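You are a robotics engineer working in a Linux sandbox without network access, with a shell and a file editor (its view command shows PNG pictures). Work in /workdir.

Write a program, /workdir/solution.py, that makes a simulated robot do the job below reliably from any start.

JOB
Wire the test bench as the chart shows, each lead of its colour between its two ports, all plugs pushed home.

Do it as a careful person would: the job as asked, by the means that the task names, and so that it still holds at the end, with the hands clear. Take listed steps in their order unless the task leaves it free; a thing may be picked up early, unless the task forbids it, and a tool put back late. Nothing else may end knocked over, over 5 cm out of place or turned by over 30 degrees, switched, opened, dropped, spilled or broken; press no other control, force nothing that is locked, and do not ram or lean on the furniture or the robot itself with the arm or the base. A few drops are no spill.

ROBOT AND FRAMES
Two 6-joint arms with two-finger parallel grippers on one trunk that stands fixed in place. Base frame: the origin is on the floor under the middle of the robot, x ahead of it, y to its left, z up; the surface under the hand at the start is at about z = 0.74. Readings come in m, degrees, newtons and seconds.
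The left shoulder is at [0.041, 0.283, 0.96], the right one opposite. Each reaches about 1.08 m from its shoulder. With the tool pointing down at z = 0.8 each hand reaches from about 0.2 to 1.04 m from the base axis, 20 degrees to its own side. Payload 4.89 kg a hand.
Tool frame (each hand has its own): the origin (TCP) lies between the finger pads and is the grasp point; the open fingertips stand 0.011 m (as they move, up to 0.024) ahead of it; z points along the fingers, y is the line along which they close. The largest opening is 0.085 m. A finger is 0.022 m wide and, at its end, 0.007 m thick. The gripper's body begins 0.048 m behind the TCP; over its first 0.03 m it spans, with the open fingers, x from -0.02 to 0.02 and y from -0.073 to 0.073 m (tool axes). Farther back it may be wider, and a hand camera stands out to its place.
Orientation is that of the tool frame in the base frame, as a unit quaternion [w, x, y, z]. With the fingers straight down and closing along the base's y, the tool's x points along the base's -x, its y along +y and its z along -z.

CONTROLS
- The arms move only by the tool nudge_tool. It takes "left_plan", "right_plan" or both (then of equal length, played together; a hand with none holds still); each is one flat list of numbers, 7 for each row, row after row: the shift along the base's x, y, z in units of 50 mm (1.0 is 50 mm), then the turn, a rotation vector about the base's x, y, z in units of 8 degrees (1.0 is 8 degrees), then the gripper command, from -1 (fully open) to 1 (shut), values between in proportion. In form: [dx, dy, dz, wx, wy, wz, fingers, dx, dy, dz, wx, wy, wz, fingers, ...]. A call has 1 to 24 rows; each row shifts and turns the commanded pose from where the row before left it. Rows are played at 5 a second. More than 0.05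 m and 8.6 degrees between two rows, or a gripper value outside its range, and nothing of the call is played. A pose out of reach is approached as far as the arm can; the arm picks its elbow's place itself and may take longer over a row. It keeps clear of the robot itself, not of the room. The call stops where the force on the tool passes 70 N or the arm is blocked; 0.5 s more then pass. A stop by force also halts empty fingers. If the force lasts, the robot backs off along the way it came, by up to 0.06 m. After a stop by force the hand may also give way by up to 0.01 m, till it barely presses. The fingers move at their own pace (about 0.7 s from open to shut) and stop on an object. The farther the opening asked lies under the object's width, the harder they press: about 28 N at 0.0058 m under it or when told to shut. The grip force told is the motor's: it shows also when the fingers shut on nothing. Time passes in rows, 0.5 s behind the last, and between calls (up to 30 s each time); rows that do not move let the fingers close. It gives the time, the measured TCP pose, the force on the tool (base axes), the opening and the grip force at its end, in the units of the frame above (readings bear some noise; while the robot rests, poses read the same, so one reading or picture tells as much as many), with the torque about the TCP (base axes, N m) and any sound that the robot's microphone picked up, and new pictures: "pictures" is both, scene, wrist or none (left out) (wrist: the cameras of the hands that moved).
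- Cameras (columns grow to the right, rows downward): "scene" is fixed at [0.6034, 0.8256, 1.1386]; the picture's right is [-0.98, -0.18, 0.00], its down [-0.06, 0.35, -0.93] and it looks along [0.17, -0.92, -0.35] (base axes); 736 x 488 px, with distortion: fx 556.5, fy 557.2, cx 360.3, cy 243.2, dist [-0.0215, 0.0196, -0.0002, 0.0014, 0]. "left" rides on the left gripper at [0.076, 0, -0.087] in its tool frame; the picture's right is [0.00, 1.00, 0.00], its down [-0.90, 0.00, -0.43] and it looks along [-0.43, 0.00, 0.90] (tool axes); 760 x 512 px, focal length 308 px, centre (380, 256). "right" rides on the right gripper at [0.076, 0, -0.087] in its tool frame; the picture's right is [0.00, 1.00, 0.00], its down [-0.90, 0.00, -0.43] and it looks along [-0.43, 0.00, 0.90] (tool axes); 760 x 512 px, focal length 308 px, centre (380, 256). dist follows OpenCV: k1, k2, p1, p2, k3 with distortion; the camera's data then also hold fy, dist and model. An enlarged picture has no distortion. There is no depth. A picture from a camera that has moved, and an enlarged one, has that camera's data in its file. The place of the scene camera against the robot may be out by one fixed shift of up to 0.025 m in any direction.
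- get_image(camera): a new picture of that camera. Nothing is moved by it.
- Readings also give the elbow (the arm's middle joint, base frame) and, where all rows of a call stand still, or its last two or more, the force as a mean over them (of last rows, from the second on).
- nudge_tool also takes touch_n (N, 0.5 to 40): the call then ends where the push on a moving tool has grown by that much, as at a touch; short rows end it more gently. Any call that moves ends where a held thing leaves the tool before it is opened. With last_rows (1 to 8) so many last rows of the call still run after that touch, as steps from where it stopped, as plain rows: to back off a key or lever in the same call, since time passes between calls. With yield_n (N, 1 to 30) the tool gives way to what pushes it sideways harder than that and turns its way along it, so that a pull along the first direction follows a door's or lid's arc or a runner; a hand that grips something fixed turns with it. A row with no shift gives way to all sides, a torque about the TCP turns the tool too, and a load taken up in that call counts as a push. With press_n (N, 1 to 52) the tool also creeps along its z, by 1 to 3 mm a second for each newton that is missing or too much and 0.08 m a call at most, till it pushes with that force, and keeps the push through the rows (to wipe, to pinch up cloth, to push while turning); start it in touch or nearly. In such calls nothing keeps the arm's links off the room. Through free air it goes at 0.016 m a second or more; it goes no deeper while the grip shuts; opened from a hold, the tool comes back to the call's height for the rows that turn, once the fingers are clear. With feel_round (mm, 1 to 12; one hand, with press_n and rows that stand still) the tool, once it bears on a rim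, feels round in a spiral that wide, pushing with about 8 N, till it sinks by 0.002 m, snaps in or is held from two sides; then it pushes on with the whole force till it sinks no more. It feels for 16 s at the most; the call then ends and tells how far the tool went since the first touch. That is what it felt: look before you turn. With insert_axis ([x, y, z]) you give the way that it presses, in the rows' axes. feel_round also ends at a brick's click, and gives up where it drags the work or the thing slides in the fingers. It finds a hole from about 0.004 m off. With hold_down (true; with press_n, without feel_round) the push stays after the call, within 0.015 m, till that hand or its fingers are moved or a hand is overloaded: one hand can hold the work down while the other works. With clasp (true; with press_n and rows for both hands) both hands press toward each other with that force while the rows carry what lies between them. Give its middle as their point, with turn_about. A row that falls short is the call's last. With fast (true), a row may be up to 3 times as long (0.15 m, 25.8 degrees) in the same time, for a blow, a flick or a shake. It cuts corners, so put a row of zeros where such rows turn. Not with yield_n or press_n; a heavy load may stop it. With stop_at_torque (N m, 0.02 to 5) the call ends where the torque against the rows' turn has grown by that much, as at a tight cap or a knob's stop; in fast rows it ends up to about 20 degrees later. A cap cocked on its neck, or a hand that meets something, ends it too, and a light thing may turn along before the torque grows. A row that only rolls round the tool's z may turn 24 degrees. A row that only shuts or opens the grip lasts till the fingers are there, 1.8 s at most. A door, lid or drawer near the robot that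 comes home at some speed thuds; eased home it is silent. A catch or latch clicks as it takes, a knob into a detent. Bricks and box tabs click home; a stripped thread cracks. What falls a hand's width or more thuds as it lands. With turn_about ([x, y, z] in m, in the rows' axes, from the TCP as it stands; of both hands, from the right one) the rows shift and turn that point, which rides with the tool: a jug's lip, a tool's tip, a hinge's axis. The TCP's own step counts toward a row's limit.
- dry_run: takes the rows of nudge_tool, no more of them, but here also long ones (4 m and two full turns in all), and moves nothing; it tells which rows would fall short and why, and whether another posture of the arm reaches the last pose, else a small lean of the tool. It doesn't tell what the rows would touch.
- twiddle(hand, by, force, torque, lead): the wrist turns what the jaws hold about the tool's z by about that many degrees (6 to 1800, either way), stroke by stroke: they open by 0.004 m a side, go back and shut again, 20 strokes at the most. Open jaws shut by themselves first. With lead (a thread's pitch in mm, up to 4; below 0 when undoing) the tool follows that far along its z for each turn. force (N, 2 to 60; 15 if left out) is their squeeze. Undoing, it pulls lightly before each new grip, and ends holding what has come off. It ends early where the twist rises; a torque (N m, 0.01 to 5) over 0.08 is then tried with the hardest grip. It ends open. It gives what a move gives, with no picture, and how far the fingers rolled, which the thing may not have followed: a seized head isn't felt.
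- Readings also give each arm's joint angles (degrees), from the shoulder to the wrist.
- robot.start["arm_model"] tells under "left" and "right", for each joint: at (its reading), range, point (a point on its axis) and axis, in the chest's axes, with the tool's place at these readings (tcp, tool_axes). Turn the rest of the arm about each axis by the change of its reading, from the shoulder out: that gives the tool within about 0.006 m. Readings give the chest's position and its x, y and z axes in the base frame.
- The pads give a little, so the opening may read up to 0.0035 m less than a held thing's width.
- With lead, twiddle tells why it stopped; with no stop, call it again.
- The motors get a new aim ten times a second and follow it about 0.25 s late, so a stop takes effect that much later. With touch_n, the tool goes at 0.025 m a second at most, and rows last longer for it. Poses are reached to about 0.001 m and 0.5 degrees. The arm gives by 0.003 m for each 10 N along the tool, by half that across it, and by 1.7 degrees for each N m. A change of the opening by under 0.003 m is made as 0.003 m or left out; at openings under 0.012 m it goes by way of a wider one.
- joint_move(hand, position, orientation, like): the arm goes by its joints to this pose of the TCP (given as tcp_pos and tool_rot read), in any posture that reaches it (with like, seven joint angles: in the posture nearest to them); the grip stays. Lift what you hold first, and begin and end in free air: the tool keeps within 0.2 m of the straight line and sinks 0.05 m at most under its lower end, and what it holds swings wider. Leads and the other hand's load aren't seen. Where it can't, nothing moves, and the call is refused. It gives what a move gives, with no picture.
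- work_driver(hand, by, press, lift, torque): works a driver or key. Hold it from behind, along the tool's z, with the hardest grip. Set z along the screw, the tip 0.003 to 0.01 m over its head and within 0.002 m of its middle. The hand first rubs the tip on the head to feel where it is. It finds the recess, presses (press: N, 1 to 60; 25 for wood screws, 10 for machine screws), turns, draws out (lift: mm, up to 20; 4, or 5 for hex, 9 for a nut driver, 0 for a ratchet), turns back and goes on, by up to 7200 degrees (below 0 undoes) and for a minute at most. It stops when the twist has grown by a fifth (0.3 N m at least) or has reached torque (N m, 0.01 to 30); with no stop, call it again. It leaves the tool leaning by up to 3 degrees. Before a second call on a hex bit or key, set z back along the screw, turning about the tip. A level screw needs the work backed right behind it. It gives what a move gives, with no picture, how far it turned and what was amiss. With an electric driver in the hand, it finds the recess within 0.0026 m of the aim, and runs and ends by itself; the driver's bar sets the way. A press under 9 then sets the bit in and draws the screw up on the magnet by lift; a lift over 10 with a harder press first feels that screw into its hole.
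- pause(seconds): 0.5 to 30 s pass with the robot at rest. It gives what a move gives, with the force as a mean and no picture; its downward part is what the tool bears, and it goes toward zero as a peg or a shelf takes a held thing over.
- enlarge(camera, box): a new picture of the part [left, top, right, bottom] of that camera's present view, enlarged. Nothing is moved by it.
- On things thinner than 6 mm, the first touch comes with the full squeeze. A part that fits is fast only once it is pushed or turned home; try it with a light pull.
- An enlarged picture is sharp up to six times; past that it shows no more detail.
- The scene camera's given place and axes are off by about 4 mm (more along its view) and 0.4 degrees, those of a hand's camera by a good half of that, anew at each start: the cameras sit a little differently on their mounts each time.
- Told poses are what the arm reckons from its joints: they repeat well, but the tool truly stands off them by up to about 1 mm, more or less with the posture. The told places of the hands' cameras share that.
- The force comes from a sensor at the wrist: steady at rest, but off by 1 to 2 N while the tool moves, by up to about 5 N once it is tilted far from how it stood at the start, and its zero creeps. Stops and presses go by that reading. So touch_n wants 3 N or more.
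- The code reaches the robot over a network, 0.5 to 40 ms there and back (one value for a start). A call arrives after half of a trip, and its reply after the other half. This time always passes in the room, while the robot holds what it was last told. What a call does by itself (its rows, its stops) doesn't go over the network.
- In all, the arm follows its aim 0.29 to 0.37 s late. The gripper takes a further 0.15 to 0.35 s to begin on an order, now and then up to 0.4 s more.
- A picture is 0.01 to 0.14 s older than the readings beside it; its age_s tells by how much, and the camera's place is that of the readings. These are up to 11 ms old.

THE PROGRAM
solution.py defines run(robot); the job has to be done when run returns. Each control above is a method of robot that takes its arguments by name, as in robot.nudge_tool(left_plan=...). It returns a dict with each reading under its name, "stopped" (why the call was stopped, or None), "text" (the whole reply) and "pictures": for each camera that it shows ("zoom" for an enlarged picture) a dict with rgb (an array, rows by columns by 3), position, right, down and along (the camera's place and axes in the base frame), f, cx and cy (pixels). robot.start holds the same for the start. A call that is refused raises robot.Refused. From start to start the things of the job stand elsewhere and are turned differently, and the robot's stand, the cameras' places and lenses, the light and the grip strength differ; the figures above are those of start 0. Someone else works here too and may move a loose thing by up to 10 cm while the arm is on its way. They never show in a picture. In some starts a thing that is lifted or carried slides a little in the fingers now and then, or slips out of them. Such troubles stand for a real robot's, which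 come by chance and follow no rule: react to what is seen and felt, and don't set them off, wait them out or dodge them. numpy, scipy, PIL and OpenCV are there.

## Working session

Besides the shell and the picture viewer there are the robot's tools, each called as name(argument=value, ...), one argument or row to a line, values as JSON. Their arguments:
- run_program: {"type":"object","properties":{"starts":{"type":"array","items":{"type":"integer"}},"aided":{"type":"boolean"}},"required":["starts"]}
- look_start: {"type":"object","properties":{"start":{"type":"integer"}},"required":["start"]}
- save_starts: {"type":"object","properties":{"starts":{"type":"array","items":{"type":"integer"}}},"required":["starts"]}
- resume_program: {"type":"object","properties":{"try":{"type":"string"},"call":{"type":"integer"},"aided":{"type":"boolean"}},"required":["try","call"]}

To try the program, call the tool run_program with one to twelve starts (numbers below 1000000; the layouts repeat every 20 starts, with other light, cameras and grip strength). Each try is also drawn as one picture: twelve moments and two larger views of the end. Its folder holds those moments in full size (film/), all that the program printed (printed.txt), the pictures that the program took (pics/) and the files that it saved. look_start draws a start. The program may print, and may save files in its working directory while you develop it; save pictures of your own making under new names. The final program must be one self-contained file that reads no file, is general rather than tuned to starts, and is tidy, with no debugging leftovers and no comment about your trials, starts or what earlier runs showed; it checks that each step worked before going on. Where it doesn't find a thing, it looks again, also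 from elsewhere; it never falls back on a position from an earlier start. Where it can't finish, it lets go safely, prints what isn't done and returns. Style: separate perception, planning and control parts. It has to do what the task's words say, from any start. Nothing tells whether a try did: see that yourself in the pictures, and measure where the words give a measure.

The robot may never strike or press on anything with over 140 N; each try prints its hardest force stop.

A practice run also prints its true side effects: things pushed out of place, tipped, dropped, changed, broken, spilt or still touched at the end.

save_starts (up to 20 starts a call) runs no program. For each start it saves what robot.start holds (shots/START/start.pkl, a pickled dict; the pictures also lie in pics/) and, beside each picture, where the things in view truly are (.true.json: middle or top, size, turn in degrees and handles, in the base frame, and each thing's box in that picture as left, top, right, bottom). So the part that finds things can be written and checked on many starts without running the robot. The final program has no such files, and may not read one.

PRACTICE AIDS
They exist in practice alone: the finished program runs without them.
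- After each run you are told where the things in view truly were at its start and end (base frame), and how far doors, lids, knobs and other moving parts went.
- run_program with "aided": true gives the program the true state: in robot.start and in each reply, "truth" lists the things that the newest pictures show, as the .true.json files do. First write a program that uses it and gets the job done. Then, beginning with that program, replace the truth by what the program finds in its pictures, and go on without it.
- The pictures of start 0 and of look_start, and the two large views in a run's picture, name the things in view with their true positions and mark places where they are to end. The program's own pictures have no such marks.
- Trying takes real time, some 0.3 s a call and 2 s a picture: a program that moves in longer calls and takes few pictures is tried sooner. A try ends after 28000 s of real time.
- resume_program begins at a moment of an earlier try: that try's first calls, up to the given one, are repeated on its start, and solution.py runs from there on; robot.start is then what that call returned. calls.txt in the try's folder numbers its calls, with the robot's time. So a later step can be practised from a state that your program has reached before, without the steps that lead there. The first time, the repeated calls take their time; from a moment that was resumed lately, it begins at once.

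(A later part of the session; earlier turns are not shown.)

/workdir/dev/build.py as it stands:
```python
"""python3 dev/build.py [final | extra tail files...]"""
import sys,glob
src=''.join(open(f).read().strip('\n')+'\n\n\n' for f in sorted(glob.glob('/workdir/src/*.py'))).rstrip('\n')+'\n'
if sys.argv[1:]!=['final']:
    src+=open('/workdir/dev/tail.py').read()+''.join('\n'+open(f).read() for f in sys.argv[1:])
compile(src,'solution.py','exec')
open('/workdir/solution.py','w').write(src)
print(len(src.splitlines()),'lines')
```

```bash
cd /workdir && cat src/70_job.py
```

```text
# ======================================================================================
# Control: handling plugs and leads
# ======================================================================================

TOUCH_FORCE = 4.0
SNAG_FORCE = 8.0
PUSH_FORCE = 21.0
REGRIP = np.array([-0.003, 0.0, -0.002])
CLOSE_STANDOFF = 0.005      # of a plug's tip from its port when the push begins
FACE_DOUBT = 0.0033         # how far a device's face may lie behind its seen place


class Handler:
    """Carries out the planner's plans with the rig's working arm."""

    def __init__(self, rig):
        self.rig = rig

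    @property
    def arm(self):
        return self.rig.arm

    # ---- taking and leaving

    def look_closely(self, plug, crowding):
        """The plug as it lies now, from a close view."""
        self.rig.go(self.rig.planner.close_look(self.arm, plug))
        scan = Scan([self.arm.zoom_at(plug.position, 2.8)], self.rig.bench,
                    plug.position - 0.05, plug.position + 0.05, 0.0003)
        seen = next((seen for seen in scan.plugs if seen.matches(plug, 0.012, 25.0)), None)
        if seen is None:
            raise Setback("the plug no longer lies where it was seen")
        if scan.crowding(seen) > crowding:
            raise Setback("something lies in the fingers' way")
        return seen

    def touch_down(self, pose):
        """Lower the fingertips until they touch.  Tells whether that was on the bare table."""
        arm = self.arm
        arm.move(pose.shifted(0.03 * UP), pose.shifted(0.013 * UP), stride=0.025)
        if not arm.feel(pose.position - 0.007 * UP - arm.position, TOUCH_FORCE):
            raise Setback("the table was not felt")
        height = arm.position[2] - pose.position[2]
        if height > (0.0015 if arm.felt_heights else 0.0022):
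            return False
        arm.felt_heights.append(height + arm.level)
        arm.shift(0.0008 * UP)
        return True

    def grips(self, kind):
        """Whether the fingers are shut on the sides of such a part."""
        widths = (kind.width, kind.height) if kind is TEST else (kind.width,)
        return self.arm.holds and any(abs(self.arm.gap - width) < 0.0009 for width in widths)

    def grasp(self, plug, tilt=GRASP_TILT, crowding=MOST_CROWDING):
        arm, tried = self.arm, self.rig.planner.tried
        tried.append(plug.position)
        arm.opening = plug.kind.width + GRASP_PLAY
        plug = self.look_closely(plug, crowding)
        if not self.touch_down(grasp_pose(plug, tilt)) and crowding != ROUGH:
            raise Setback("the fingers came down on something")
        arm.set_opening(0.0)
        if not self.grips(plug.kind):
            self.arm.let_go()
            raise Setback("the fingers did not get a proper hold")
        tried.pop()
        return hold_of(plug, arm.pose)

    def grasp_in(self, port, roll):
        """Take the plug in a port.  Tells whether it is still there."""
        arm, pose = self.arm, usual_hold(port.kind).pose_at(port, -port.kind.tip_length, roll)
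        arm.opening = port.kind.width + GRASP_PLAY
        self.rig.go(pose.shifted(-0.06 * pose.axes[:, 2]))
        arm.move(pose, stride=0.012)
        arm.set_opening(0.0)
        port.filled = self.grips(port.kind)
        if not port.filled:
            self.arm.let_go()
        return port.filled

    def draw_out(self, plan):
        if not self.grasp_in(plan.port, plan.roll):
            raise Setback(f"the plug has left {plan.port.name}")
        self.arm.shift(-0.04 * FORWARD, stride=0.002)
        if not self.arm.heard("pop") and not self.grips(plan.port.kind):
            raise Setback(f"the plug stayed in {plan.port.name}")
        plan.port.filled = False
        return replace(usual_hold(plan.port.kind), colour=plan.link.colour)

    def lift(self, path):
        """Follow a path slowly.  If the lead snags on the way, put it back."""
        arm, start = self.arm, self.arm.pose
        if not arm.play(arm.steps(path, 0.03), rest=2, touch_n=SNAG_FORCE):
            self.rig.planner.tried += [start.position, start.position]
            arm.move(start.shifted(0.04 * UP), start.shifted(0.002 * UP), stride=0.01)
            arm.let_go()
            raise Setback("the lead has snagged")

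    def carry(self, paths):
        """Follow these paths, and let the lead come to rest after each."""
        for path in paths:
            self.arm.move(*path, stride=0.03, rest=3)

    def put_down(self):
        """Lower what the fingers hold the last bit of the way to the table, and leave it there."""
        self.arm.feel((0.002 - SETTING_HEIGHT) * UP, TOUCH_FORCE, stride=0.003)
        self.arm.let_go()

    def make_safe(self):
        """After a setback: lay down whatever is in the fingers, and clear the table."""
        arm, bench = self.arm, self.rig.bench
        if not arm.holds:
            return self.arm.let_go()
        place = np.clip(arm.position, (bench.front + 0.08, bench.right + 0.15, 0.05),
                        (bench.face - 0.16, bench.left - 0.08, HANG_HEIGHT))
        arm.move(replace(arm.pose, position=place),
                 fingertip_pose(place, arm.pose.yaw, arm.pose.tilt).shifted(SETTING_HEIGHT * UP), stride=0.02)
        return self.put_down()

    # ---- plugging in

    def inspect(self, hold, port, roll):
        """How the plug sits in the fingers, seen in front of its port against the table."""
        arm, seen, best_share = self.arm, hold, 0.3
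        for standoff, aside in ((0.0, 0.0), (0.015, 0.015), (0.015, -0.015)):
            if standoff:
                arm.move(hold.pose_at(port, FAR_STANDOFF + standoff, roll).shifted(aside * LEFT), stride=0.02)
            if not self.grips(hold.kind):
                raise Setback("the plug has turned in the fingers or left them")
            measured, share = measure_hold(arm.zoom((380, 305), 5.0), arm.position, arm.axes, hold, arm.gap)
            if share > best_share:
                seen, best_share = measured, share
            if share > 0.5:
                break
        if not 4.0 < seen.tilt < 36.0 or seen.protrusion < -0.002:
            raise Setback("the plug sits badly in the fingers")
        return seen

    def tip_offset(self, hold, port):
        """Where the held plug's tip is, counted from the port."""
        return self.arm.position + self.arm.axes @ hold.tip - port.position

    def aim(self, hold, port, roll):
        """Line the tip up with the port, just in front of it.  Returns where the port was seen from."""
        arm = self.arm
        for reach, standoff in ((0.006, NEAR_STANDOFF), (0.003, 0.009)):
            view = arm.zoom_at(port.position, 5.0)
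            position, clearness = locate_port(view, port, reach)
            if clearness > 0.5:
                port.position = position
            if standoff == NEAR_STANDOFF:
                arm.move(hold.pose_at(port, standoff + 0.02, roll), hold.pose_at(port, standoff, roll), stride=0.02)
            else:
                arm.shift(-standoff * FORWARD - self.tip_offset(hold, port))
        arm.shift(-CLOSE_STANDOFF * FORWARD - self.tip_offset(hold, port))
        return view.eye

    def push(self, distance):
        """Push toward the devices, by that distance at most.  Tells whether a plug snapped home."""
        arm = self.arm
        arm.heard("snap")
        arm.feel((distance + ARM_GIVE * PUSH_FORCE + 0.004) * FORWARD, PUSH_FORCE, stride=0.0013)
        if arm.force[0] < -5.0:
            arm.shift(ARM_GIVE * arm.force[0] * FORWARD)
        return bool(arm.heard("snap"))

    def push_again(self, kind):
        """Take a plug that is most of the way in farther back, where the fingers cannot hinder it, and push."""
        arm = self.arm
        arm.set_opening(arm.gap + 0.005)
        arm.shift(REGRIP)
        arm.set_opening(0.0)
        if not self.grips(kind):
            raise Setback("the plug did not stay in its port")
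        return self.push(0.004)

    def insert(self, hold, port, roll):
        """Push the held plug home.  The port's place is corrected by what is seen and felt of it."""
        arm, depth = self.arm, port.kind.tip_length
        for _ in range(5):
            hold = self.inspect(hold, port, roll)
            eye = self.aim(hold, port, roll)
            snapped = self.push(CLOSE_STANDOFF + depth)
            reached = self.tip_offset(hold, port)[0]
            if snapped or reached > 0.45 * depth:
                # A plug snaps a little before it is fully home, so it is pushed again in any case.
                if self.push_again(port.kind) or snapped:
                    return
                hold = replace(hold, front=hold.front - REGRIP @ arm.axes)
            elif reached < FACE_DOUBT:
                # The tip has felt the face, so the port lies where its line of sight meets that.
                height = along_ray(eye, port.position, 0, port.position[0] + reached)[2]
                port.position = along_ray(eye, port.position, 2, np.clip(height, PORT_HEIGHT - 0.003,
                                                                         PORT_HEIGHT + 0.003))
            arm.shift(-(reached + NEAR_STANDOFF) * FORWARD, stride=0.005)
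            arm.heard("pop")
            arm.move(hold.pose_at(port, FAR_STANDOFF, roll), stride=0.02)
        raise Setback(f"the plug did not go into {port.name}")

    def plug_in(self, plan):
        self.rig.use(plan.arm)
        hold = self.grasp(plan.plug, GRASP_TILT, plan.crowding) if plan.plug else self.draw_out(plan)
        self.lift(plan.paths[0])
        self.carry(plan.paths[1:])
        target = replace(plan.port)
        self.insert(hold, target, plan.roll)
        plan.port.position[1], plan.port.filled = target.position[1], True
        self.arm.let_go()

    def press(self, port):
        """Push the plug in a port once more.  Tells whether it had come loose or out."""
        arm, roll = self.rig.planner.servers(port)[0]
        self.rig.use(arm)
        loose = not self.grasp_in(port, roll) or self.push(port.kind.tip_length / 2)
        self.arm.let_go()
        return loose

    # ---- getting leads out of the way

    def hold_down(self, plan):
        """Take the plan's anchor with the other hand.  That keeps it till the context ends."""
        helper = self.rig.use(self.rig.other(plan.arm))
        self.grasp(plan.anchor, UPRIGHT_TILT)
        return self.rig.beside(helper)

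    def clear(self, plan):
        self.rig.use(plan.arm)
        with self.hold_down(plan) if plan.anchor else contextlib.nullcontext():
            self.grasp(plan.plug, plan.tilt, plan.crowding)
            self.lift(plan.paths[0])
        self.carry(plan.paths[1:])
        self.put_down()

    def rake(self, plan):
        arm = self.rig.use(plan.arm)
        self.rig.planner.tried += [plan.plug.position, plan.start.position]
        arm.opening = RAKE_OPENING
        self.rig.go(plan.start.at_height(TRAVEL_HEIGHT))
        arm.move(plan.start.shifted(0.05 * UP), stride=0.025)
        if not self.touch_down(plan.start):
            arm.shift(-0.0006 * UP)
        arm.shift(plan.end.position - plan.start.position, stride=0.008)
        arm.shift(0.005 * FORWARD + 0.002 * UP)
        self.arm.let_go()


# ======================================================================================
# Control: the job
# ======================================================================================

MOST_STEPS = 50             # for each group of four leads
MOST_TIDYING = 9            # of those steps, the ones that get leads out from under the loops to come
VIEW_SHIFTS = (0.0, 0.12, -0.12, 0.0, 0.28, -0.28)


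class Job:
    """Wires the bench: first the test leads, then the charging leads."""

    def __init__(self, robot):
        self.rig = Rig(robot)
        self.planner, self.handler = self.rig.planner, Handler(self.rig)
        self.misses = self.tidyings = 0

    def scan(self, y):
        """The table round that place, seen from another side after each look that led to nothing."""
        return self.rig.scan(y + VIEW_SHIFTS[self.misses % len(VIEW_SHIFTS)])

    def carry_out(self, plan):
        if not plan:
            self.misses += 1
            raise Setback("no plug was found that can be taken")
        self.misses = 0
        self.tidyings += not isinstance(plan, Plugging)
        {Plugging: self.handler.plug_in, Clearing: self.handler.clear, Raking: self.handler.rake}[type(plan)](plan)

    def start_lead(self, links, middle):
        scan = self.scan(middle)
        leads = scan.leads([link.colour for link in links])
        plan = self.planner.toward_start(scan, leads, links, tidy=self.tidyings < MOST_TIDYING)
        if isinstance(plan, Plugging):
            plan.link.landing, plan.link.strangers = plan.landing, scan.plugs
        self.carry_out(plan)

    def finish_lead(self, link):
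        planner, home = self.planner, link.other(*link.open_ports)
        scan = self.scan((home.position[1] + link.landing[1]) / 2)
        plug = scan.loose_end(link)
        plan = plug and planner.second_plug(scan, plug, link)
        if not plan and (plug or self.misses):
            planner.tried.append(link.landing)
            plan = planner.fresh_start(scan, link)
            if plan:
                link.landing, link.strangers = plan.landing, [other for other in scan.plugs if other is not plug]
                link.fresh_starts += 1
        self.carry_out(plan or plug and planner.raking(scan, [Lead([plug], plug.line)]))

    def pops_heard(self):
        return sum(arm.heard("pop") for arm in self.rig.arms)

    def recheck(self, pops):
        """Look which plugs have come out; feel for more while that does not account for the pops heard."""
        filled = [port for port in self.rig.bench.ports if port.filled]
        for port in self.rig.empty_among(filled):
            port.filled, pops = False, pops - 1
        for port in filled:
            if port.filled and pops > 0:
                pops -= self.handler.press(port)

    def step(self, links):
        pops = self.pops_heard()
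        started = [link for link in self.rig.bench.links if len(link.open_ports) == 1]
        if pops:
            self.recheck(pops)
        elif started:
            self.finish_lead(started[self.misses // 2 % len(started)])
        else:
            self.start_lead([link for link in links if link.open_ports],
                            np.mean([port.position[1] for link in links for port in link.ports]))

    def attempt(self, action, *arguments):
        """Carry out an action, and after a setback get the hand empty and clear of the table."""
        for _ in range(4):
            try:
                action(*arguments)
                return
            except Setback as setback:
                print(f"Setback: {setback}.")
                action, arguments = self.handler.make_safe, ()

    def wire(self, links):
        self.misses = self.tidyings = 0
        for _ in range(MOST_STEPS):
            if self.misses < 2 * len(VIEW_SHIFTS) and any(link.open_ports for link in links):
                self.attempt(self.step, links)

    def run(self):
        """Do the job.  Returns the chart's lines that are not wired."""
        self.rig.survey()
        links = self.rig.bench.links
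        for _ in range(3):
            self.wire([link for link in links if link.colour != "white"])
            self.wire([link for link in links if link.colour == "white"])
            self.attempt(self.recheck, self.pops_heard())
            if not any(link.open_ports for link in links):
                break
        self.attempt(self.rig.park, self.rig.arm)
        return [link for link in links if link.open_ports]


def run(robot):
    try:
        unwired = Job(robot).run()
    except Setback as setback:
        print(f"The bench is not wired: {setback}.")
        return
    for link in unwired:
        print(f"Not done: the {link}.")
    if not unwired:
        print("All eight leads are wired as the chart shows.")
```

```bash
cd /workdir && python3 dev/build.py && python3 dev/lint.py
```

```text
2182 lines
line 2093 166
line 2094 135
line 2113 219
line 2119 181
line 2123 139
line 2126 139
line 2140 133
line 2141 224
line 2143 167
line 2147 151
line 2150 171
line 2155 211
line 2166 245
unused def persistent_id
undefined set()
```

run_program(
  starts=[120340,207761,313123,48804,159265,627187,82849,704410,271832,393993,555114,818296],
)

```text
start 120340: the program ran to its end; ended at 1068 s after 482 calls; force stops 0; side effects: none; picture: runs/027_start120340/film.png
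truly, at the start (base frame, m): white charging lead middle [0.811, 0.204, 0.744]; wide plug middle [0.768, 0.365, 0.744], turned 15.0 degrees; narrow plug middle [0.863, 0.049, 0.745], turned -156.0 degrees; white charging lead middle [0.736, 0.182, 0.742]; wide plug middle [0.72, 0.348, 0.744], turned 5.0 degrees; narrow plug middle [0.751, 0.018, 0.743], turned -175.0 degrees; white charging lead middle [0.822, 0.045, 0.743]; wide plug middle [0.826, 0.21, 0.744], turned 5.0 degrees; narrow plug middle [0.801, -0.118, 0.743], turned 172.0 degrees; white charging lead middle [0.849, 0.101, 0.742]; wide plug middle [0.847, 0.268, 0.744], turned 1.0 degrees; narrow plug middle [0.853, -0.063, 0.743], turned -178.0 degrees; red test lead middle [0.638, -0.337, 0.743]; red test plug middle [0.639, -0.169, 0.744], turned 0.0 degrees; red test plug middle [0.637, -0.504, 0.744], turned 180.0 degrees; black test lead middle [0.737, -0.381, 0.743]
truly, at the end (base frame, m): white charging lead middle [0.822, 0.175, 0.761]; wide plug middle [0.893, 0.083, 0.78], turned -90.0 degrees; narrow plug middle [0.893, 0.277, 0.78], turned -90.0 degrees; white charging lead middle [0.821, -0.05, 0.761]; wide plug middle [0.893, 0.047, 0.78], turned -90.0 degrees; narrow plug middle [0.893, -0.147, 0.78], turned -90.0 degrees; white charging lead middle [0.821, 0.098, 0.758]; wide plug middle [0.893, 0.011, 0.78], turned -90.0 degrees; narrow plug middle [0.893, 0.193, 0.78], turned -90.0 degrees; white charging lead middle [0.819, 0.026, 0.761]; wide plug middle [0.893, 0.119, 0.78], turned -90.0 degrees; narrow plug middle [0.893, -0.063, 0.78], turned -90.0 degrees; red test lead middle [0.809, -0.287, 0.763]; red test plug middle [0.894, -0.225, 0.78], turned -90.0 degrees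; red test plug middle [0.894, -0.356, 0.78], turned -90.0 degrees; black test lead middle [0.806, -0.285, 0.761]
0 setbacks; ['All eight leads are wired as the chart shows.']

start 207761: the program ran to its end; ended at 1401 s after 632 calls; force stops 0; side effects: none; picture: runs/027_start207761/film.png
truly, at the start (base frame, m): white charging lead middle [0.697, 0.178, 0.742]; wide plug middle [0.734, 0.341, 0.744], turned -13.0 degrees; narrow plug middle [0.661, 0.018, 0.743], turned 167.0 degrees; white charging lead middle [0.834, 0.172, 0.742]; wide plug middle [0.836, 0.339, 0.744], turned -1.0 degrees; narrow plug middle [0.831, 0.008, 0.743], turned 179.0 degrees; white charging lead middle [0.756, 0.074, 0.742]; wide plug middle [0.784, 0.238, 0.744], turned -10.0 degrees; narrow plug middle [0.728, -0.089, 0.743], turned 170.0 degrees; white charging lead middle [0.853, 0.098, 0.743]; wide plug middle [0.84, 0.265, 0.747], turned 3.0 degrees; narrow plug middle [0.869, -0.066, 0.743], turned -174.0 degrees; red test lead middle [0.694, -0.39, 0.743]; red test plug middle [0.71, -0.223, 0.744], turned -5.0 degrees; red test plug middle [0.679, -0.557, 0.744], turned 175.0 degrees; black test lead middle [0.845, -0.412, 0.743]
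truly, at the end (base frame, m): white charging lead middle [0.821, 0.175, 0.763]; wide plug middle [0.893, 0.083, 0.78], turned -90.0 degrees; narrow plug middle [0.893, 0.277, 0.78], turned -90.0 degrees; white charging lead middle [0.822, -0.05, 0.762]; wide plug middle [0.893, 0.047, 0.78], turned -90.0 degrees; narrow plug middle [0.893, -0.147, 0.78], turned -90.0 degrees; white charging lead middle [0.819, 0.026, 0.761]; wide plug middle [0.893, 0.119, 0.78], turned -90.0 degrees; narrow plug middle [0.893, -0.062, 0.78], turned -90.0 degrees; white charging lead middle [0.82, 0.097, 0.76]; wide plug middle [0.893, 0.011, 0.78], turned -90.0 degrees; narrow plug middle [0.893, 0.193, 0.78], turned -90.0 degrees; red test lead middle [0.81, -0.286, 0.761]; red test plug middle [0.894, -0.225, 0.78], turned -90.0 degrees; red test plug middle [0.894, -0.356, 0.78], turned -90.0 degrees; black test lead middle [0.81, -0.276, 0.76]
3 setbacks; ['All eight leads are wired as the chart shows.']

start 313123: the program ran to its end; ended at 986 s after 469 calls; force stops 0; side effects: none; picture: runs/027_start313123/film.png
truly, at the start (base frame, m): white charging lead middle [0.714, 0.006, 0.742]; wide plug middle [0.705, 0.172, 0.744], turned 3.0 degrees; narrow plug middle [0.722, -0.159, 0.743], turned -177.0 degrees; white charging lead middle [0.839, 0.176, 0.742]; wide plug middle [0.838, 0.343, 0.744], turned 0.0 degrees; narrow plug middle [0.84, 0.011, 0.743], turned -180.0 degrees; white charging lead middle [0.771, 0.143, 0.742]; wide plug middle [0.782, 0.31, 0.744], turned -4.0 degrees; narrow plug middle [0.76, -0.021, 0.743], turned 176.0 degrees; white charging lead middle [0.784, 0.064, 0.742]; wide plug middle [0.81, 0.229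, 0.744], turned -9.0 degrees; narrow plug middle [0.758, -0.099, 0.743], turned 170.0 degrees; red test lead middle [0.681, -0.377, 0.743]; red test plug middle [0.678, -0.21, 0.744], turned 1.0 degrees; red test plug middle [0.685, -0.545, 0.744], turned -179.0 degrees; black test lead middle [0.754, -0.352, 0.743]
truly, at the end (base frame, m): white charging lead middle [0.818, 0.026, 0.762]; wide plug middle [0.893, 0.119, 0.78], turned -90.0 degrees; narrow plug middle [0.893, -0.063, 0.78], turned -90.0 degrees; white charging lead middle [0.822, 0.175, 0.762]; wide plug middle [0.893, 0.083, 0.78], turned -90.0 degrees; narrow plug middle [0.893, 0.277, 0.78], turned -90.0 degrees; white charging lead middle [0.82, 0.097, 0.759]; wide plug middle [0.893, 0.011, 0.78], turned -90.0 degrees; narrow plug middle [0.893, 0.193, 0.78], turned -90.0 degrees; white charging lead middle [0.823, -0.051, 0.759]; wide plug middle [0.893, 0.047, 0.78], turned -90.0 degrees; narrow plug middle [0.893, -0.147, 0.78], turned -90.0 degrees; red test lead middle [0.809, -0.285, 0.762]; red test plug middle [0.895, -0.356, 0.78], turned -90.0 degrees; red test plug middle [0.894, -0.225, 0.78], turned -90.0 degrees; black test lead middle [0.809, -0.294, 0.76]
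0 setbacks; ['All eight leads are wired as the chart shows.']

start 48804: the program ran to its end; ended at 961 s after 455 calls; force stops 0; side effects: none; picture: runs/027_start48804/film.png
truly, at the start (base frame, m): white charging lead middle [0.675, 0.21, 0.742]; wide plug middle [0.671, 0.376, 0.744], turned 3.0 degrees; narrow plug middle [0.657, 0.046, 0.743], turned 166.0 degrees; white charging lead middle [0.711, 0.112, 0.742]; wide plug middle [0.732, 0.278, 0.744], turned -8.0 degrees; narrow plug middle [0.685, -0.051, 0.743], turned 170.0 degrees; white charging lead middle [0.744, 0.13, 0.742]; wide plug middle [0.769, 0.295, 0.744], turned -9.0 degrees; narrow plug middle [0.719, -0.033, 0.743], turned 171.0 degrees; white charging lead middle [0.808, 0.209, 0.742]; wide plug middle [0.82, 0.376, 0.744], turned -4.0 degrees; narrow plug middle [0.797, 0.045, 0.743], turned 176.0 degrees; red test lead middle [0.646, -0.247, 0.743]; red test plug middle [0.653, -0.08, 0.744], turned -2.0 degrees; red test plug middle [0.639, -0.415, 0.744], turned 178.0 degrees; black test lead middle [0.735, -0.271, 0.743]
truly, at the end (base frame, m): white charging lead middle [0.822, 0.225, 0.762]; wide plug middle [0.893, 0.133, 0.78], turned -90.0 degrees; narrow plug middle [0.893, 0.327, 0.78], turned -90.0 degrees; white charging lead middle [0.82, 0.147, 0.76]; wide plug middle [0.893, 0.061, 0.78], turned -90.0 degrees; narrow plug middle [0.893, 0.242, 0.78], turned -90.0 degrees; white charging lead middle [0.82, 0.076, 0.76]; wide plug middle [0.893, 0.169, 0.78], turned -90.0 degrees; narrow plug middle [0.893, -0.013, 0.78], turned -90.0 degrees; white charging lead middle [0.822, -0.001, 0.76]; wide plug middle [0.893, 0.097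, 0.78], turned -90.0 degrees; narrow plug middle [0.893, -0.097, 0.78], turned -90.0 degrees; red test lead middle [0.809, -0.234, 0.766]; red test plug middle [0.894, -0.306, 0.78], turned -90.0 degrees; red test plug middle [0.894, -0.175, 0.78], turned -90.0 degrees; black test lead middle [0.806, -0.241, 0.76]
0 setbacks; ['All eight leads are wired as the chart shows.']

start 159265: the program ran to its end; ended at 1163 s after 518 calls; force stops 0; side effects: none; picture: runs/027_start159265/film.png
truly, at the start (base frame, m): white charging lead middle [0.672, 0.216, 0.742]; wide plug middle [0.668, 0.383, 0.744], turned 1.0 degrees; narrow plug middle [0.676, 0.051, 0.743], turned -179.0 degrees; white charging lead middle [0.753, 0.08, 0.744]; wide plug middle [0.752, 0.247, 0.745], turned 3.0 degrees; narrow plug middle [0.754, -0.084, 0.743], turned -178.0 degrees; white charging lead middle [0.774, 0.15, 0.744]; wide plug middle [0.781, 0.316, 0.744], turned -2.0 degrees; narrow plug middle [0.786, -0.013, 0.744], turned -169.0 degrees; white charging lead middle [0.856, 0.209, 0.742]; wide plug middle [0.841, 0.375, 0.744], turned 5.0 degrees; narrow plug middle [0.871, 0.045, 0.743], turned -175.0 degrees; red test lead middle [0.667, -0.188, 0.743]; red test plug middle [0.667, -0.021, 0.744], turned 0.0 degrees; red test plug middle [0.671, -0.356, 0.744], turned -179.0 degrees; black test lead middle [0.706, -0.296, 0.743]
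truly, at the end (base frame, m): white charging lead middle [0.822, 0.0, 0.76]; wide plug middle [0.893, 0.097, 0.78], turned -90.0 degrees; narrow plug middle [0.893, -0.096, 0.78], turned -90.0 degrees; white charging lead middle [0.819, 0.077, 0.76]; wide plug middle [0.893, 0.169, 0.78], turned -90.0 degrees; narrow plug middle [0.893, -0.012, 0.78], turned -90.0 degrees; white charging lead middle [0.822, 0.225, 0.762]; wide plug middle [0.893, 0.133, 0.78], turned -90.0 degrees; narrow plug middle [0.893, 0.327, 0.78], turned -90.0 degrees; white charging lead middle [0.821, 0.147, 0.759]; wide plug middle [0.893, 0.061, 0.78], turned -90.0 degrees; narrow plug middle [0.893, 0.243, 0.78], turned -90.0 degrees; red test lead middle [0.811, -0.234, 0.759]; red test plug middle [0.894, -0.306, 0.78], turned -90.0 degrees; red test plug middle [0.894, -0.175, 0.78], turned -90.0 degrees; black test lead middle [0.807, -0.235, 0.762]
0 setbacks; ['All eight leads are wired as the chart shows.']

start 627187: the program ran to its end; ended at 1262 s after 557 calls; force stops 0; side effects: none; picture: runs/027_start627187/film.png
truly, at the start (base frame, m): white charging lead middle [0.722, 0.167, 0.742]; wide plug middle [0.728, 0.334, 0.744], turned -2.0 degrees; narrow plug middle [0.717, 0.003, 0.743], turned 178.0 degrees; white charging lead middle [0.863, 0.085, 0.742]; wide plug middle [0.872, 0.252, 0.744], turned -4.0 degrees; narrow plug middle [0.851, -0.079, 0.743], turned 177.0 degrees; white charging lead middle [0.806, 0.186, 0.742]; wide plug middle [0.775, 0.35, 0.744], turned 13.0 degrees; narrow plug middle [0.831, 0.024, 0.743], turned -173.0 degrees; white charging lead middle [0.807, 0.202, 0.743]; wide plug middle [0.848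, 0.362, 0.744], turned -10.0 degrees; narrow plug middle [0.778, 0.042, 0.743], turned 179.0 degrees; red test lead middle [0.68, -0.367, 0.743]; red test plug middle [0.685, -0.2, 0.744], turned -2.0 degrees; red test plug middle [0.675, -0.535, 0.744], turned 178.0 degrees; black test lead middle [0.735, -0.335, 0.743]
truly, at the end (base frame, m): white charging lead middle [0.82, -0.05, 0.764]; wide plug middle [0.893, 0.047, 0.78], turned -90.0 degrees; narrow plug middle [0.893, -0.147, 0.78], turned -90.0 degrees; white charging lead middle [0.824, 0.176, 0.759]; wide plug middle [0.893, 0.083, 0.78], turned -90.0 degrees; narrow plug middle [0.893, 0.277, 0.78], turned -90.0 degrees; white charging lead middle [0.82, 0.025, 0.759]; wide plug middle [0.893, 0.119, 0.78], turned -90.0 degrees; narrow plug middle [0.893, -0.063, 0.78], turned -90.0 degrees; white charging lead middle [0.82, 0.097, 0.759]; wide plug middle [0.893, 0.011, 0.78], turned -90.0 degrees; narrow plug middle [0.893, 0.193, 0.78], turned -90.0 degrees; red test lead middle [0.809, -0.287, 0.763]; red test plug middle [0.894, -0.225, 0.78], turned -90.0 degrees; red test plug middle [0.894, -0.356, 0.78], turned -90.0 degrees; black test lead middle [0.806, -0.285, 0.761]
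0 setbacks; ['All eight leads are wired as the chart shows.']

start 82849: the program ran to its end; ended at 1024 s after 469 calls; force stops 0; side effects: none; picture: runs/027_start82849/film.png
truly, at the start (base frame, m): white charging lead middle [0.683, 0.116, 0.742]; wide plug middle [0.664, 0.281, 0.744], turned 7.0 degrees; narrow plug middle [0.702, -0.048, 0.743], turned -173.0 degrees; white charging lead middle [0.745, 0.139, 0.742]; wide plug middle [0.74, 0.306, 0.744], turned 2.0 degrees; narrow plug middle [0.75, -0.026, 0.743], turned -178.0 degrees; white charging lead middle [0.809, 0.051, 0.742]; wide plug middle [0.801, 0.217, 0.744], turned 3.0 degrees; narrow plug middle [0.817, -0.114, 0.743], turned -177.0 degrees; white charging lead middle [0.843, 0.11, 0.742]; wide plug middle [0.854, 0.277, 0.744], turned -4.0 degrees; narrow plug middle [0.832, -0.054, 0.743], turned 176.0 degrees; red test lead middle [0.674, -0.288, 0.743]; red test plug middle [0.665, -0.121, 0.744], turned 3.0 degrees; red test plug middle [0.683, -0.455, 0.744], turned -177.0 degrees; black test lead middle [0.727, -0.343, 0.743]
truly, at the end (base frame, m): white charging lead middle [0.821, 0.175, 0.763]; wide plug middle [0.893, 0.083, 0.78], turned -90.0 degrees; narrow plug middle [0.893, 0.277, 0.78], turned -90.0 degrees; white charging lead middle [0.821, -0.051, 0.763]; wide plug middle [0.893, 0.047, 0.78], turned -90.0 degrees; narrow plug middle [0.893, -0.147, 0.78], turned -90.0 degrees; white charging lead middle [0.82, 0.026, 0.759]; wide plug middle [0.893, 0.119, 0.78], turned -90.0 degrees; narrow plug middle [0.893, -0.063, 0.78], turned -90.0 degrees; white charging lead middle [0.82, 0.097, 0.761]; wide plug middle [0.893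, 0.011, 0.78], turned -90.0 degrees; narrow plug middle [0.893, 0.193, 0.78], turned -90.0 degrees; red test lead middle [0.811, -0.286, 0.76]; red test plug middle [0.894, -0.225, 0.78], turned -90.0 degrees; red test plug middle [0.894, -0.356, 0.78], turned -90.0 degrees; black test lead middle [0.807, -0.287, 0.761]
0 setbacks; ['All eight leads are wired as the chart shows.']

start 704410: the program ran to its end; ended at 942 s after 450 calls; force stops 0; side effects: none; picture: runs/027_start704410/film.png
truly, at the start (base frame, m): white charging lead middle [0.7, 0.031, 0.742]; wide plug middle [0.668, 0.195, 0.744], turned 11.0 degrees; narrow plug middle [0.739, -0.129, 0.743], turned -167.0 degrees; white charging lead middle [0.702, 0.001, 0.743]; wide plug middle [0.741, 0.162, 0.744], turned -12.0 degrees; narrow plug middle [0.677, -0.16, 0.743], turned 180.0 degrees; white charging lead middle [0.797, 0.15, 0.743]; wide plug middle [0.78, 0.312, 0.744], turned -3.0 degrees; narrow plug middle [0.875, 0.015, 0.743], turned -131.0 degrees; white charging lead middle [0.783, 0.1, 0.742]; wide plug middle [0.801, 0.266, 0.744], turned -8.0 degrees; narrow plug middle [0.756, -0.063, 0.743], turned 169.0 degrees; red test lead middle [0.671, -0.225, 0.743]; red test plug middle [0.648, -0.059, 0.744], turned 8.0 degrees; red test plug middle [0.695, -0.391, 0.744], turned -172.0 degrees; black test lead middle [0.852, -0.209, 0.743]
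truly, at the end (base frame, m): white charging lead middle [0.818, 0.027, 0.763]; wide plug middle [0.893, 0.119, 0.78], turned -90.0 degrees; narrow plug middle [0.893, -0.063, 0.78], turned -90.0 degrees; white charging lead middle [0.821, 0.175, 0.763]; wide plug middle [0.893, 0.083, 0.78], turned -90.0 degrees; narrow plug middle [0.893, 0.277, 0.78], turned -90.0 degrees; white charging lead middle [0.822, -0.052, 0.759]; wide plug middle [0.893, 0.047, 0.78], turned -90.0 degrees; narrow plug middle [0.893, -0.147, 0.78], turned -90.0 degrees; white charging lead middle [0.82, 0.097, 0.76]; wide plug middle [0.893, 0.011, 0.78], turned -90.0 degrees; narrow plug middle [0.893, 0.193, 0.78], turned -90.0 degrees; red test lead middle [0.809, -0.285, 0.762]; red test plug middle [0.894, -0.356, 0.78], turned -90.0 degrees; red test plug middle [0.894, -0.225, 0.78], turned -90.0 degrees; black test lead middle [0.809, -0.295, 0.761]
0 setbacks; ['All eight leads are wired as the chart shows.']

start 271832: the program ran to its end; ended at 1231 s after 578 calls; force stops 0; side effects: none; picture: runs/027_start271832/film.png
truly, at the start (base frame, m): white charging lead middle [0.785, 0.135, 0.745]; wide plug middle [0.726, 0.291, 0.744], turned 18.0 degrees; narrow plug middle [0.838, -0.022, 0.744], turned -166.0 degrees; white charging lead middle [0.768, 0.136, 0.743]; wide plug middle [0.798, 0.299, 0.744], turned -10.0 degrees; narrow plug middle [0.739, -0.026, 0.743], turned 171.0 degrees; white charging lead middle [0.766, 0.066, 0.743]; wide plug middle [0.784, 0.23, 0.748], turned -22.0 degrees; narrow plug middle [0.78, -0.098, 0.743], turned -176.0 degrees; white charging lead middle [0.818, 0.007, 0.742]; wide plug middle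 [0.84, 0.172, 0.744], turned -8.0 degrees; narrow plug middle [0.795, -0.156, 0.743], turned 172.0 degrees; red test lead middle [0.665, -0.293, 0.743]; red test plug middle [0.652, -0.126, 0.744], turned 4.0 degrees; red test plug middle [0.677, -0.46, 0.744], turned -176.0 degrees; black test lead middle [0.802, -0.37, 0.743]
truly, at the end (base frame, m): white charging lead middle [0.82, -0.023, 0.759]; wide plug middle [0.893, 0.069, 0.78], turned -90.0 degrees; narrow plug middle [0.893, -0.113, 0.78], turned -90.0 degrees; white charging lead middle [0.82, 0.047, 0.76]; wide plug middle [0.893, -0.039, 0.78], turned -90.0 degrees; narrow plug middle [0.893, 0.143, 0.78], turned -90.0 degrees; white charging lead middle [0.823, -0.098, 0.759]; wide plug middle [0.893, -0.003, 0.78], turned -90.0 degrees; narrow plug middle [0.893, -0.197, 0.78], turned -90.0 degrees; white charging lead middle [0.823, 0.125, 0.76]; wide plug middle [0.893, 0.033, 0.78], turned -90.0 degrees; narrow plug middle [0.893, 0.227, 0.78], turned -90.0 degrees; red test lead middle [0.809, -0.337, 0.763]; red test plug middle [0.894, -0.275, 0.78], turned -90.0 degrees; red test plug middle [0.894, -0.406, 0.78], turned -90.0 degrees; black test lead middle [0.807, -0.337, 0.76]
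3 setbacks; ['All eight leads are wired as the chart shows.']

start 393993: the program ran to its end; ended at 1079 s after 493 calls; force stops 0; side effects: none; picture: runs/027_start393993/film.png
truly, at the start (base frame, m): white charging lead middle [0.673, 0.108, 0.742]; wide plug middle [0.655, 0.274, 0.744], turned 6.0 degrees; narrow plug middle [0.69, -0.056, 0.743], turned -174.0 degrees; white charging lead middle [0.804, 0.038, 0.743]; wide plug middle [0.751, 0.196, 0.744], turned 14.0 degrees; narrow plug middle [0.858, -0.119, 0.743], turned -166.0 degrees; white charging lead middle [0.836, 0.202, 0.742]; wide plug middle [0.832, 0.369, 0.744], turned 1.0 degrees; narrow plug middle [0.838, 0.037, 0.743], turned 180.0 degrees; white charging lead middle [0.794, -0.006, 0.743]; wide plug middle [0.784, 0.158, 0.744], turned 13.0 degrees; narrow plug middle [0.777, -0.169, 0.743], turned 174.0 degrees; red test lead middle [0.714, -0.405, 0.743]; red test plug middle [0.696, -0.239, 0.744], turned 6.0 degrees; red test plug middle [0.732, -0.572, 0.744], turned -174.0 degrees; black test lead middle [0.731, -0.302, 0.743]
truly, at the end (base frame, m): white charging lead middle [0.819, 0.026, 0.761]; wide plug middle [0.893, 0.119, 0.78], turned -90.0 degrees; narrow plug middle [0.893, -0.063, 0.78], turned -90.0 degrees; white charging lead middle [0.82, 0.096, 0.76]; wide plug middle [0.893, 0.011, 0.78], turned -90.0 degrees; narrow plug middle [0.893, 0.193, 0.78], turned -90.0 degrees; white charging lead middle [0.822, -0.051, 0.761]; wide plug middle [0.893, 0.047, 0.78], turned -90.0 degrees; narrow plug middle [0.893, -0.147, 0.78], turned -90.0 degrees; white charging lead middle [0.823, 0.175, 0.76]; wide plug middle [0.893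, 0.083, 0.78], turned -90.0 degrees; narrow plug middle [0.893, 0.277, 0.78], turned -90.0 degrees; red test lead middle [0.81, -0.287, 0.763]; red test plug middle [0.894, -0.356, 0.78], turned -90.0 degrees; red test plug middle [0.894, -0.225, 0.78], turned -90.0 degrees; black test lead middle [0.807, -0.286, 0.76]
0 setbacks; ['All eight leads are wired as the chart shows.']

start 555114: the program ran to its end; ended at 1143 s after 507 calls; force stops 0; side effects: none; picture: runs/027_start555114/film.png
truly, at the start (base frame, m): white charging lead middle [0.715, 0.237, 0.742]; wide plug middle [0.773, 0.393, 0.744], turned -20.0 degrees; narrow plug middle [0.657, 0.082, 0.743], turned 160.0 degrees; white charging lead middle [0.861, 0.099, 0.743]; wide plug middle [0.875, 0.264, 0.744], turned 4.0 degrees; narrow plug middle [0.841, -0.063, 0.743], turned 179.0 degrees; white charging lead middle [0.874, 0.168, 0.743]; wide plug middle [0.86, 0.335, 0.744], turned 1.0 degrees; narrow plug middle [0.89, 0.004, 0.744], turned -177.0 degrees; white charging lead middle [0.856, 0.224, 0.744]; wide plug middle [0.841, 0.39, 0.744], turned 0.0 degrees; narrow plug middle [0.893, 0.065, 0.746], turned -160.0 degrees; red test lead middle [0.658, -0.187, 0.743]; red test plug middle [0.671, -0.02, 0.744], turned -4.0 degrees; red test plug middle [0.646, -0.354, 0.744], turned 176.0 degrees; black test lead middle [0.734, -0.274, 0.743]
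truly, at the end (base frame, m): white charging lead middle [0.819, 0.147, 0.761]; wide plug middle [0.893, 0.061, 0.78], turned -90.0 degrees; narrow plug middle [0.893, 0.243, 0.78], turned -90.0 degrees; white charging lead middle [0.824, 0.226, 0.758]; wide plug middle [0.893, 0.133, 0.78], turned -90.0 degrees; narrow plug middle [0.893, 0.327, 0.78], turned -90.0 degrees; white charging lead middle [0.82, 0.075, 0.759]; wide plug middle [0.893, 0.169, 0.78], turned -90.0 degrees; narrow plug middle [0.893, -0.013, 0.78], turned -90.0 degrees; white charging lead middle [0.82, -0.001, 0.765]; wide plug middle [0.893, 0.097, 0.78], turned -90.0 degrees; narrow plug middle [0.893, -0.097, 0.78], turned -90.0 degrees; red test lead middle [0.809, -0.237, 0.763]; red test plug middle [0.894, -0.175, 0.78], turned -90.0 degrees; red test plug middle [0.894, -0.306, 0.78], turned -90.0 degrees; black test lead middle [0.807, -0.236, 0.76]
0 setbacks; ['All eight leads are wired as the chart shows.']

start 818296: the program ran to its end; ended at 1030 s after 479 calls; force stops 0; side effects: none; picture: runs/027_start818296/film.png
truly, at the start (base frame, m): white charging lead middle [0.409, 0.598, 0.743]; wide plug middle [0.296, 0.721, 0.744], turned 42.0 degrees; narrow plug middle [0.52, 0.477, 0.744], turned -137.0 degrees; white charging lead middle [0.48, 0.494, 0.743]; wide plug middle [0.396, 0.638, 0.746], turned 29.0 degrees; narrow plug middle [0.565, 0.352, 0.743], turned -149.0 degrees; white charging lead middle [0.507, 0.642, 0.743]; wide plug middle [0.356, 0.714, 0.744], turned 64.0 degrees; narrow plug middle [0.659, 0.582, 0.744], turned -107.0 degrees; white charging lead middle [0.599, 0.577, 0.742]; wide plug middle [0.482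, 0.695, 0.744], turned 49.0 degrees; narrow plug middle [0.719, 0.466, 0.743], turned -129.0 degrees; red test lead middle [0.754, 0.215, 0.743]; red test plug middle [0.625, 0.321, 0.744], turned 51.0 degrees; red test plug middle [0.885, 0.11, 0.745], turned -129.0 degrees; black test lead middle [0.791, 0.203, 0.743]
truly, at the end (base frame, m): white charging lead middle [0.596, 0.562, 0.761]; wide plug middle [0.583, 0.68, 0.78], turned -45.0 degrees; narrow plug middle [0.712, 0.552, 0.78], turned -45.0 degrees; white charging lead middle [0.492, 0.669, 0.763]; wide plug middle [0.608, 0.655, 0.78], turned -45.0 degrees; narrow plug middle [0.471, 0.792, 0.78], turned -45.0 degrees; white charging lead middle [0.547, 0.613, 0.76]; wide plug middle [0.659, 0.604, 0.78], turned -45.0 degrees; narrow plug middle [0.53, 0.733, 0.78], turned -45.0 degrees; white charging lead middle [0.653, 0.51, 0.759]; wide plug middle [0.633, 0.63, 0.78], turned -45.0 degrees; narrow plug middle [0.771, 0.492, 0.78], turned -45.0 degrees; red test lead middle [0.811, 0.335, 0.76]; red test plug middle [0.827, 0.438, 0.78], turned -45.0 degrees; red test plug middle [0.92, 0.345, 0.78], turned -45.0 degrees; black test lead middle [0.807, 0.332, 0.761]
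0 setbacks; ['All eight leads are wired as the chart shows.']
```

```bash
cd /workdir && cat dev/story.sh && for r in runs/027_*; do echo $r $(grep -c RESET $r/log.txt) $(grep -c SETBACK $r/log.txt); done; for r in 027_start207761 027_start271832; do echo == $r; grep -n -B6 -A3 "SETBACK" runs/$r/log.txt | cut -c1-200 | head -70; done
```

```text
#!/bin/bash
# story.sh run [from] [count]: compact story of a try
grep -E 'PUSH.*False|SETBACK|>> |<< empty|Traceback|heard: .*(pop|thud)|REC [0-9]+ scan' runs/$1/log.txt | grep -v make_safe | awk '/REC/{p=$3; next} {printf "[%s] %s\n", p, $0; p=""}' | sed -E 's/ +/ /g; s/plug_in //; s/ roll 0//; s/ landing None//; s/!! SETBACK/!!/; s/ rough False//; s/white //' | cut -c1-130 | awk '{k=$0; sub(/^[^ ]* [0-9]+ /,"",k); if(k==prev){n++}else{if(n)print "   x" n+1; n=0; print}; prev=k}' | tail -n +${2:-1} | head -${3:-200}
runs/027_start120340 0 0
runs/027_start159265 1 0
runs/027_start207761 4 3
runs/027_start271832 2 3
runs/027_start313123 0 0
runs/027_start393993 0 0
runs/027_start48804 0 0
runs/027_start555114 1 0
runs/027_start627187 3 0
runs/027_start704410 0 0
runs/027_start818296 0 0
runs/027_start82849 0 0
== 027_start207761
268-  724    mv r t565 7 [ 0.7206 -0.3428  0.3215] 0.1 6.1 -0.0 F [0.1 0.5 0.4] gap 0.0853  
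269-  726 REC 106 scan redT(0.678,-0.554,-95|0.93|0.00) redT(0.709,-0.226,84|0.88|0.00) yelT(0.777,-0.228,81|0.83|0.10) whiN(0.727,-0.088,-100|0.91|0.00) whiN(0.660,0.019,-102|0.90|0.00) whiN(0.870,-0
270-  726 LAND yellow err [-12. -25.] yaw -25 score 0.83 crowd 0.10
271-  726 >> plug_in right yellow test (0.777,-0.228,81) -> the left yellow socket roll 0 landing None
272-  729    mv r t570 15 [ 0.7822 -0.1975  0.1265] 81.4 19.8 -0.2 F [0.7 1.3 1.4] gap 0.0179  
273-  730 REC 110 scan yelT(0.776,-0.229,81|0.86|0.18)
274:  730 !! SETBACK something lies in the fingers' way
275-  730 SAY Setback: something lies in the fingers' way.
276-  730 >> make_safe 
277-  732    mv r t572 3 [ 0.7787 -0.2175  0.1831] 81.4 19.8 -0.2 F [1.3 1.2 0.7] gap 0.0179  
--
281-  737 >> plug_in right yellow test (0.777,-0.228,81) -> the left yellow socket roll 0 landing None
282-  740    mv r t581 15 [ 0.7818 -0.197   0.1267] 81.3 19.9 -0.1 F [0.8 0.3 1.2] gap 0.0179  
283-  741 REC 116 scan yelT(0.776,-0.229,81|0.86|0.18)
284-  743    mv r t583 5 [ 0.7748 -0.2372  0.0397] 81.3 19.8 -0.1 F [1.  1.1 1.3] gap 0.0179  
285-  746    mv r t585 11 [ 0.7758 -0.2373  0.0333] 81.3 19.9 -0.1 F [1.5 0.6 2.9] gap 0.0185 {'touch_n': 4.0} stopped in row 7 (right hand): the force on the tool changed by as much as was asked; the
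286-  746 << touch_down False level -0.1 felt [-0.1]
287:  746 !! SETBACK the fingers came down on something
288-  746 SAY Setback: the fingers came down on something.
289-  746 >> make_safe 
290-  748    mv r t586 3 [ 0.7716 -0.2569  0.0892] 81.3 19.8 -0.1 F [1.1 1.  0.5] gap 0.0179  
--
412- 1075    mv l t825 10 [0.8415 0.263  0.0249] 91.8 4.0 0.0 F [-0.2  0.6  0.8] gap 0.0244 {'touch_n': 4.0} stopped in row 10 (left hand): the force on the tool changed by as much as was asked; the c
413- 1075    mv l t826 1 [0.8414 0.263  0.0251] 91.8 4.0 0.0 F [0.1 0.4 0.3] gap 0.0244  
414- 1075 << touch_down True level -0.1 felt [-0.1]
415- 1077    mv l t828 0 [0.8414 0.263  0.0258] 91.8 4.0 0.0 F [0.2 0.6 0.4] gap 0.0172  
416- 1078    mv l t829 0 [0.8414 0.263  0.0258] 91.8 4.0 0.0 F [0.  0.5 0. ] gap 0.026  
417- 1079    mv l t830 3 [0.8423 0.2587 0.0856] 91.8 4.0 0.0 F [ 0.1  0.3 -0.2] gap 0.026  
418: 1079 !! SETBACK the fingers did not get a proper hold
419- 1079 SAY Setback: the fingers did not get a proper hold.
420- 1079 >> make_safe 
421- 1080    mv l t832 3 [0.8424 0.2545 0.1454] 91.8 4.0 0.0 F [ 0.   0.3 -0.6] gap 0.026  
== 027_start271832
438- 1062    mv r t842 10 [ 0.6812 -0.2133  0.0269] -110.3 20.3 -0.1 F [ 1.2 -0.1  2. ] gap 0.0204 {'touch_n': 4.0} stopped in row 9 (right hand): the force on the tool changed by as much as was asked
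439- 1063    mv r t843 1 [ 0.6808 -0.2135  0.0278] -110.3 20.3 -0.1 F [ 1.2 -0.7  1.1] gap 0.0204  
440- 1063 << touch_down True level 0.0 felt [0.3]
441- 1064    mv r t844 0 [ 0.6808 -0.2134  0.0277] -109.9 20.3 -0.2 F [ 1.3 -0.3  0.5] gap 0.012  
442- 1076    mv r t853 19 [ 0.7843 -0.1992  0.0624] -0.2 20.3 -0.1 F [0.7 0.4 0.4] gap 0.012 {'touch_n': 8.0} 
443- 1079 REC 178 measure_hold front [-12.1223   0.3601  32.691 ] tilt 36.3 prot 5.9 share 0.74 1.8s
444: 1079 !! SETBACK the plug sits badly in the fingers
445- 1079 SAY Setback: the plug sits badly in the fingers.
446- 1079 >> make_safe 
447- 1083    mv r t856 4 [ 0.7455 -0.1993  0.0449] -0.2 20.0 0.3 F [ 0.9 -0.   0.4] gap 0.012  
--
459- 1102    mv r t872 10 [ 0.7478 -0.2008  0.0265] -21.1 19.9 -0.1 F [ 1.8 -0.   1. ] gap 0.0204 {'touch_n': 4.0} stopped in row 9 (right hand): the force on the tool changed by as much as was asked;
460- 1103    mv r t873 1 [ 0.7477 -0.2007  0.0275] -21.0 20.0 -0.1 F [1.2 0.2 0.9] gap 0.0204  
461- 1103 << touch_down True level 0.0 felt [-0.1]
462- 1104    mv r t875 0 [ 0.7478 -0.2007  0.0274] -21.0 20.0 -0.1 F [ 1.2 -0.   0.6] gap 0.0139  
463- 1106    mv r t876 0 [ 0.7478 -0.2007  0.0275] -21.0 20.0 -0.1 F [ 1.4 -0.2  0.8] gap 0.0223  
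464- 1107    mv r t878 3 [ 0.7287 -0.1932  0.0838] -21.0 20.0 -0.1 F [1.2 0.2 0.4] gap 0.0223  
465: 1107 !! SETBACK the fingers did not get a proper hold
466- 1107 SAY Setback: the fingers did not get a proper hold.
467- 1107 >> make_safe 
468- 1108    mv r t879 3 [ 0.7094 -0.1858  0.1399] -21.0 20.0 -0.1 F [ 1.2 -0.1  0.3] gap 0.0223  
--
477- 1118    mv r t890 11 [ 0.7485 -0.2007  0.0268] -21.3 19.9 -0.0 F [ 1.2 -0.1  1.6] gap 0.0199 {'touch_n': 4.0} stopped in row 10 (right hand): the force on the tool changed by as much as was asked
478- 1119    mv r t891 1 [ 0.7482 -0.2007  0.0275] -21.3 19.9 -0.0 F [ 1.  -0.1  1.2] gap 0.0199  
479- 1119 << touch_down True level 0.0 felt [0.2]
480- 1120    mv r t893 0 [ 0.7482 -0.2007  0.0274] -21.3 19.9 -0.0 F [ 1.  -0.1  1.3] gap 0.0139  
481- 1121    mv r t894 0 [ 0.7482 -0.2007  0.0274] -21.3 19.9 -0.0 F [1.2 0.1 1.2] gap 0.0223  
482- 1122    mv r t896 3 [ 0.7292 -0.1933  0.0838] -21.3 20.1 -0.1 F [1.1 0.5 0.7] gap 0.0223  
483: 1122 !! SETBACK the fingers did not get a proper hold
484- 1122 SAY Setback: the fingers did not get a proper hold.
485- 1122 >> make_safe 
486- 1123    mv r t897 3 [ 0.7099 -0.1855  0.1398] -21.3 19.9 -0.0 F [1.  0.8 1.2] gap 0.0223  
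```

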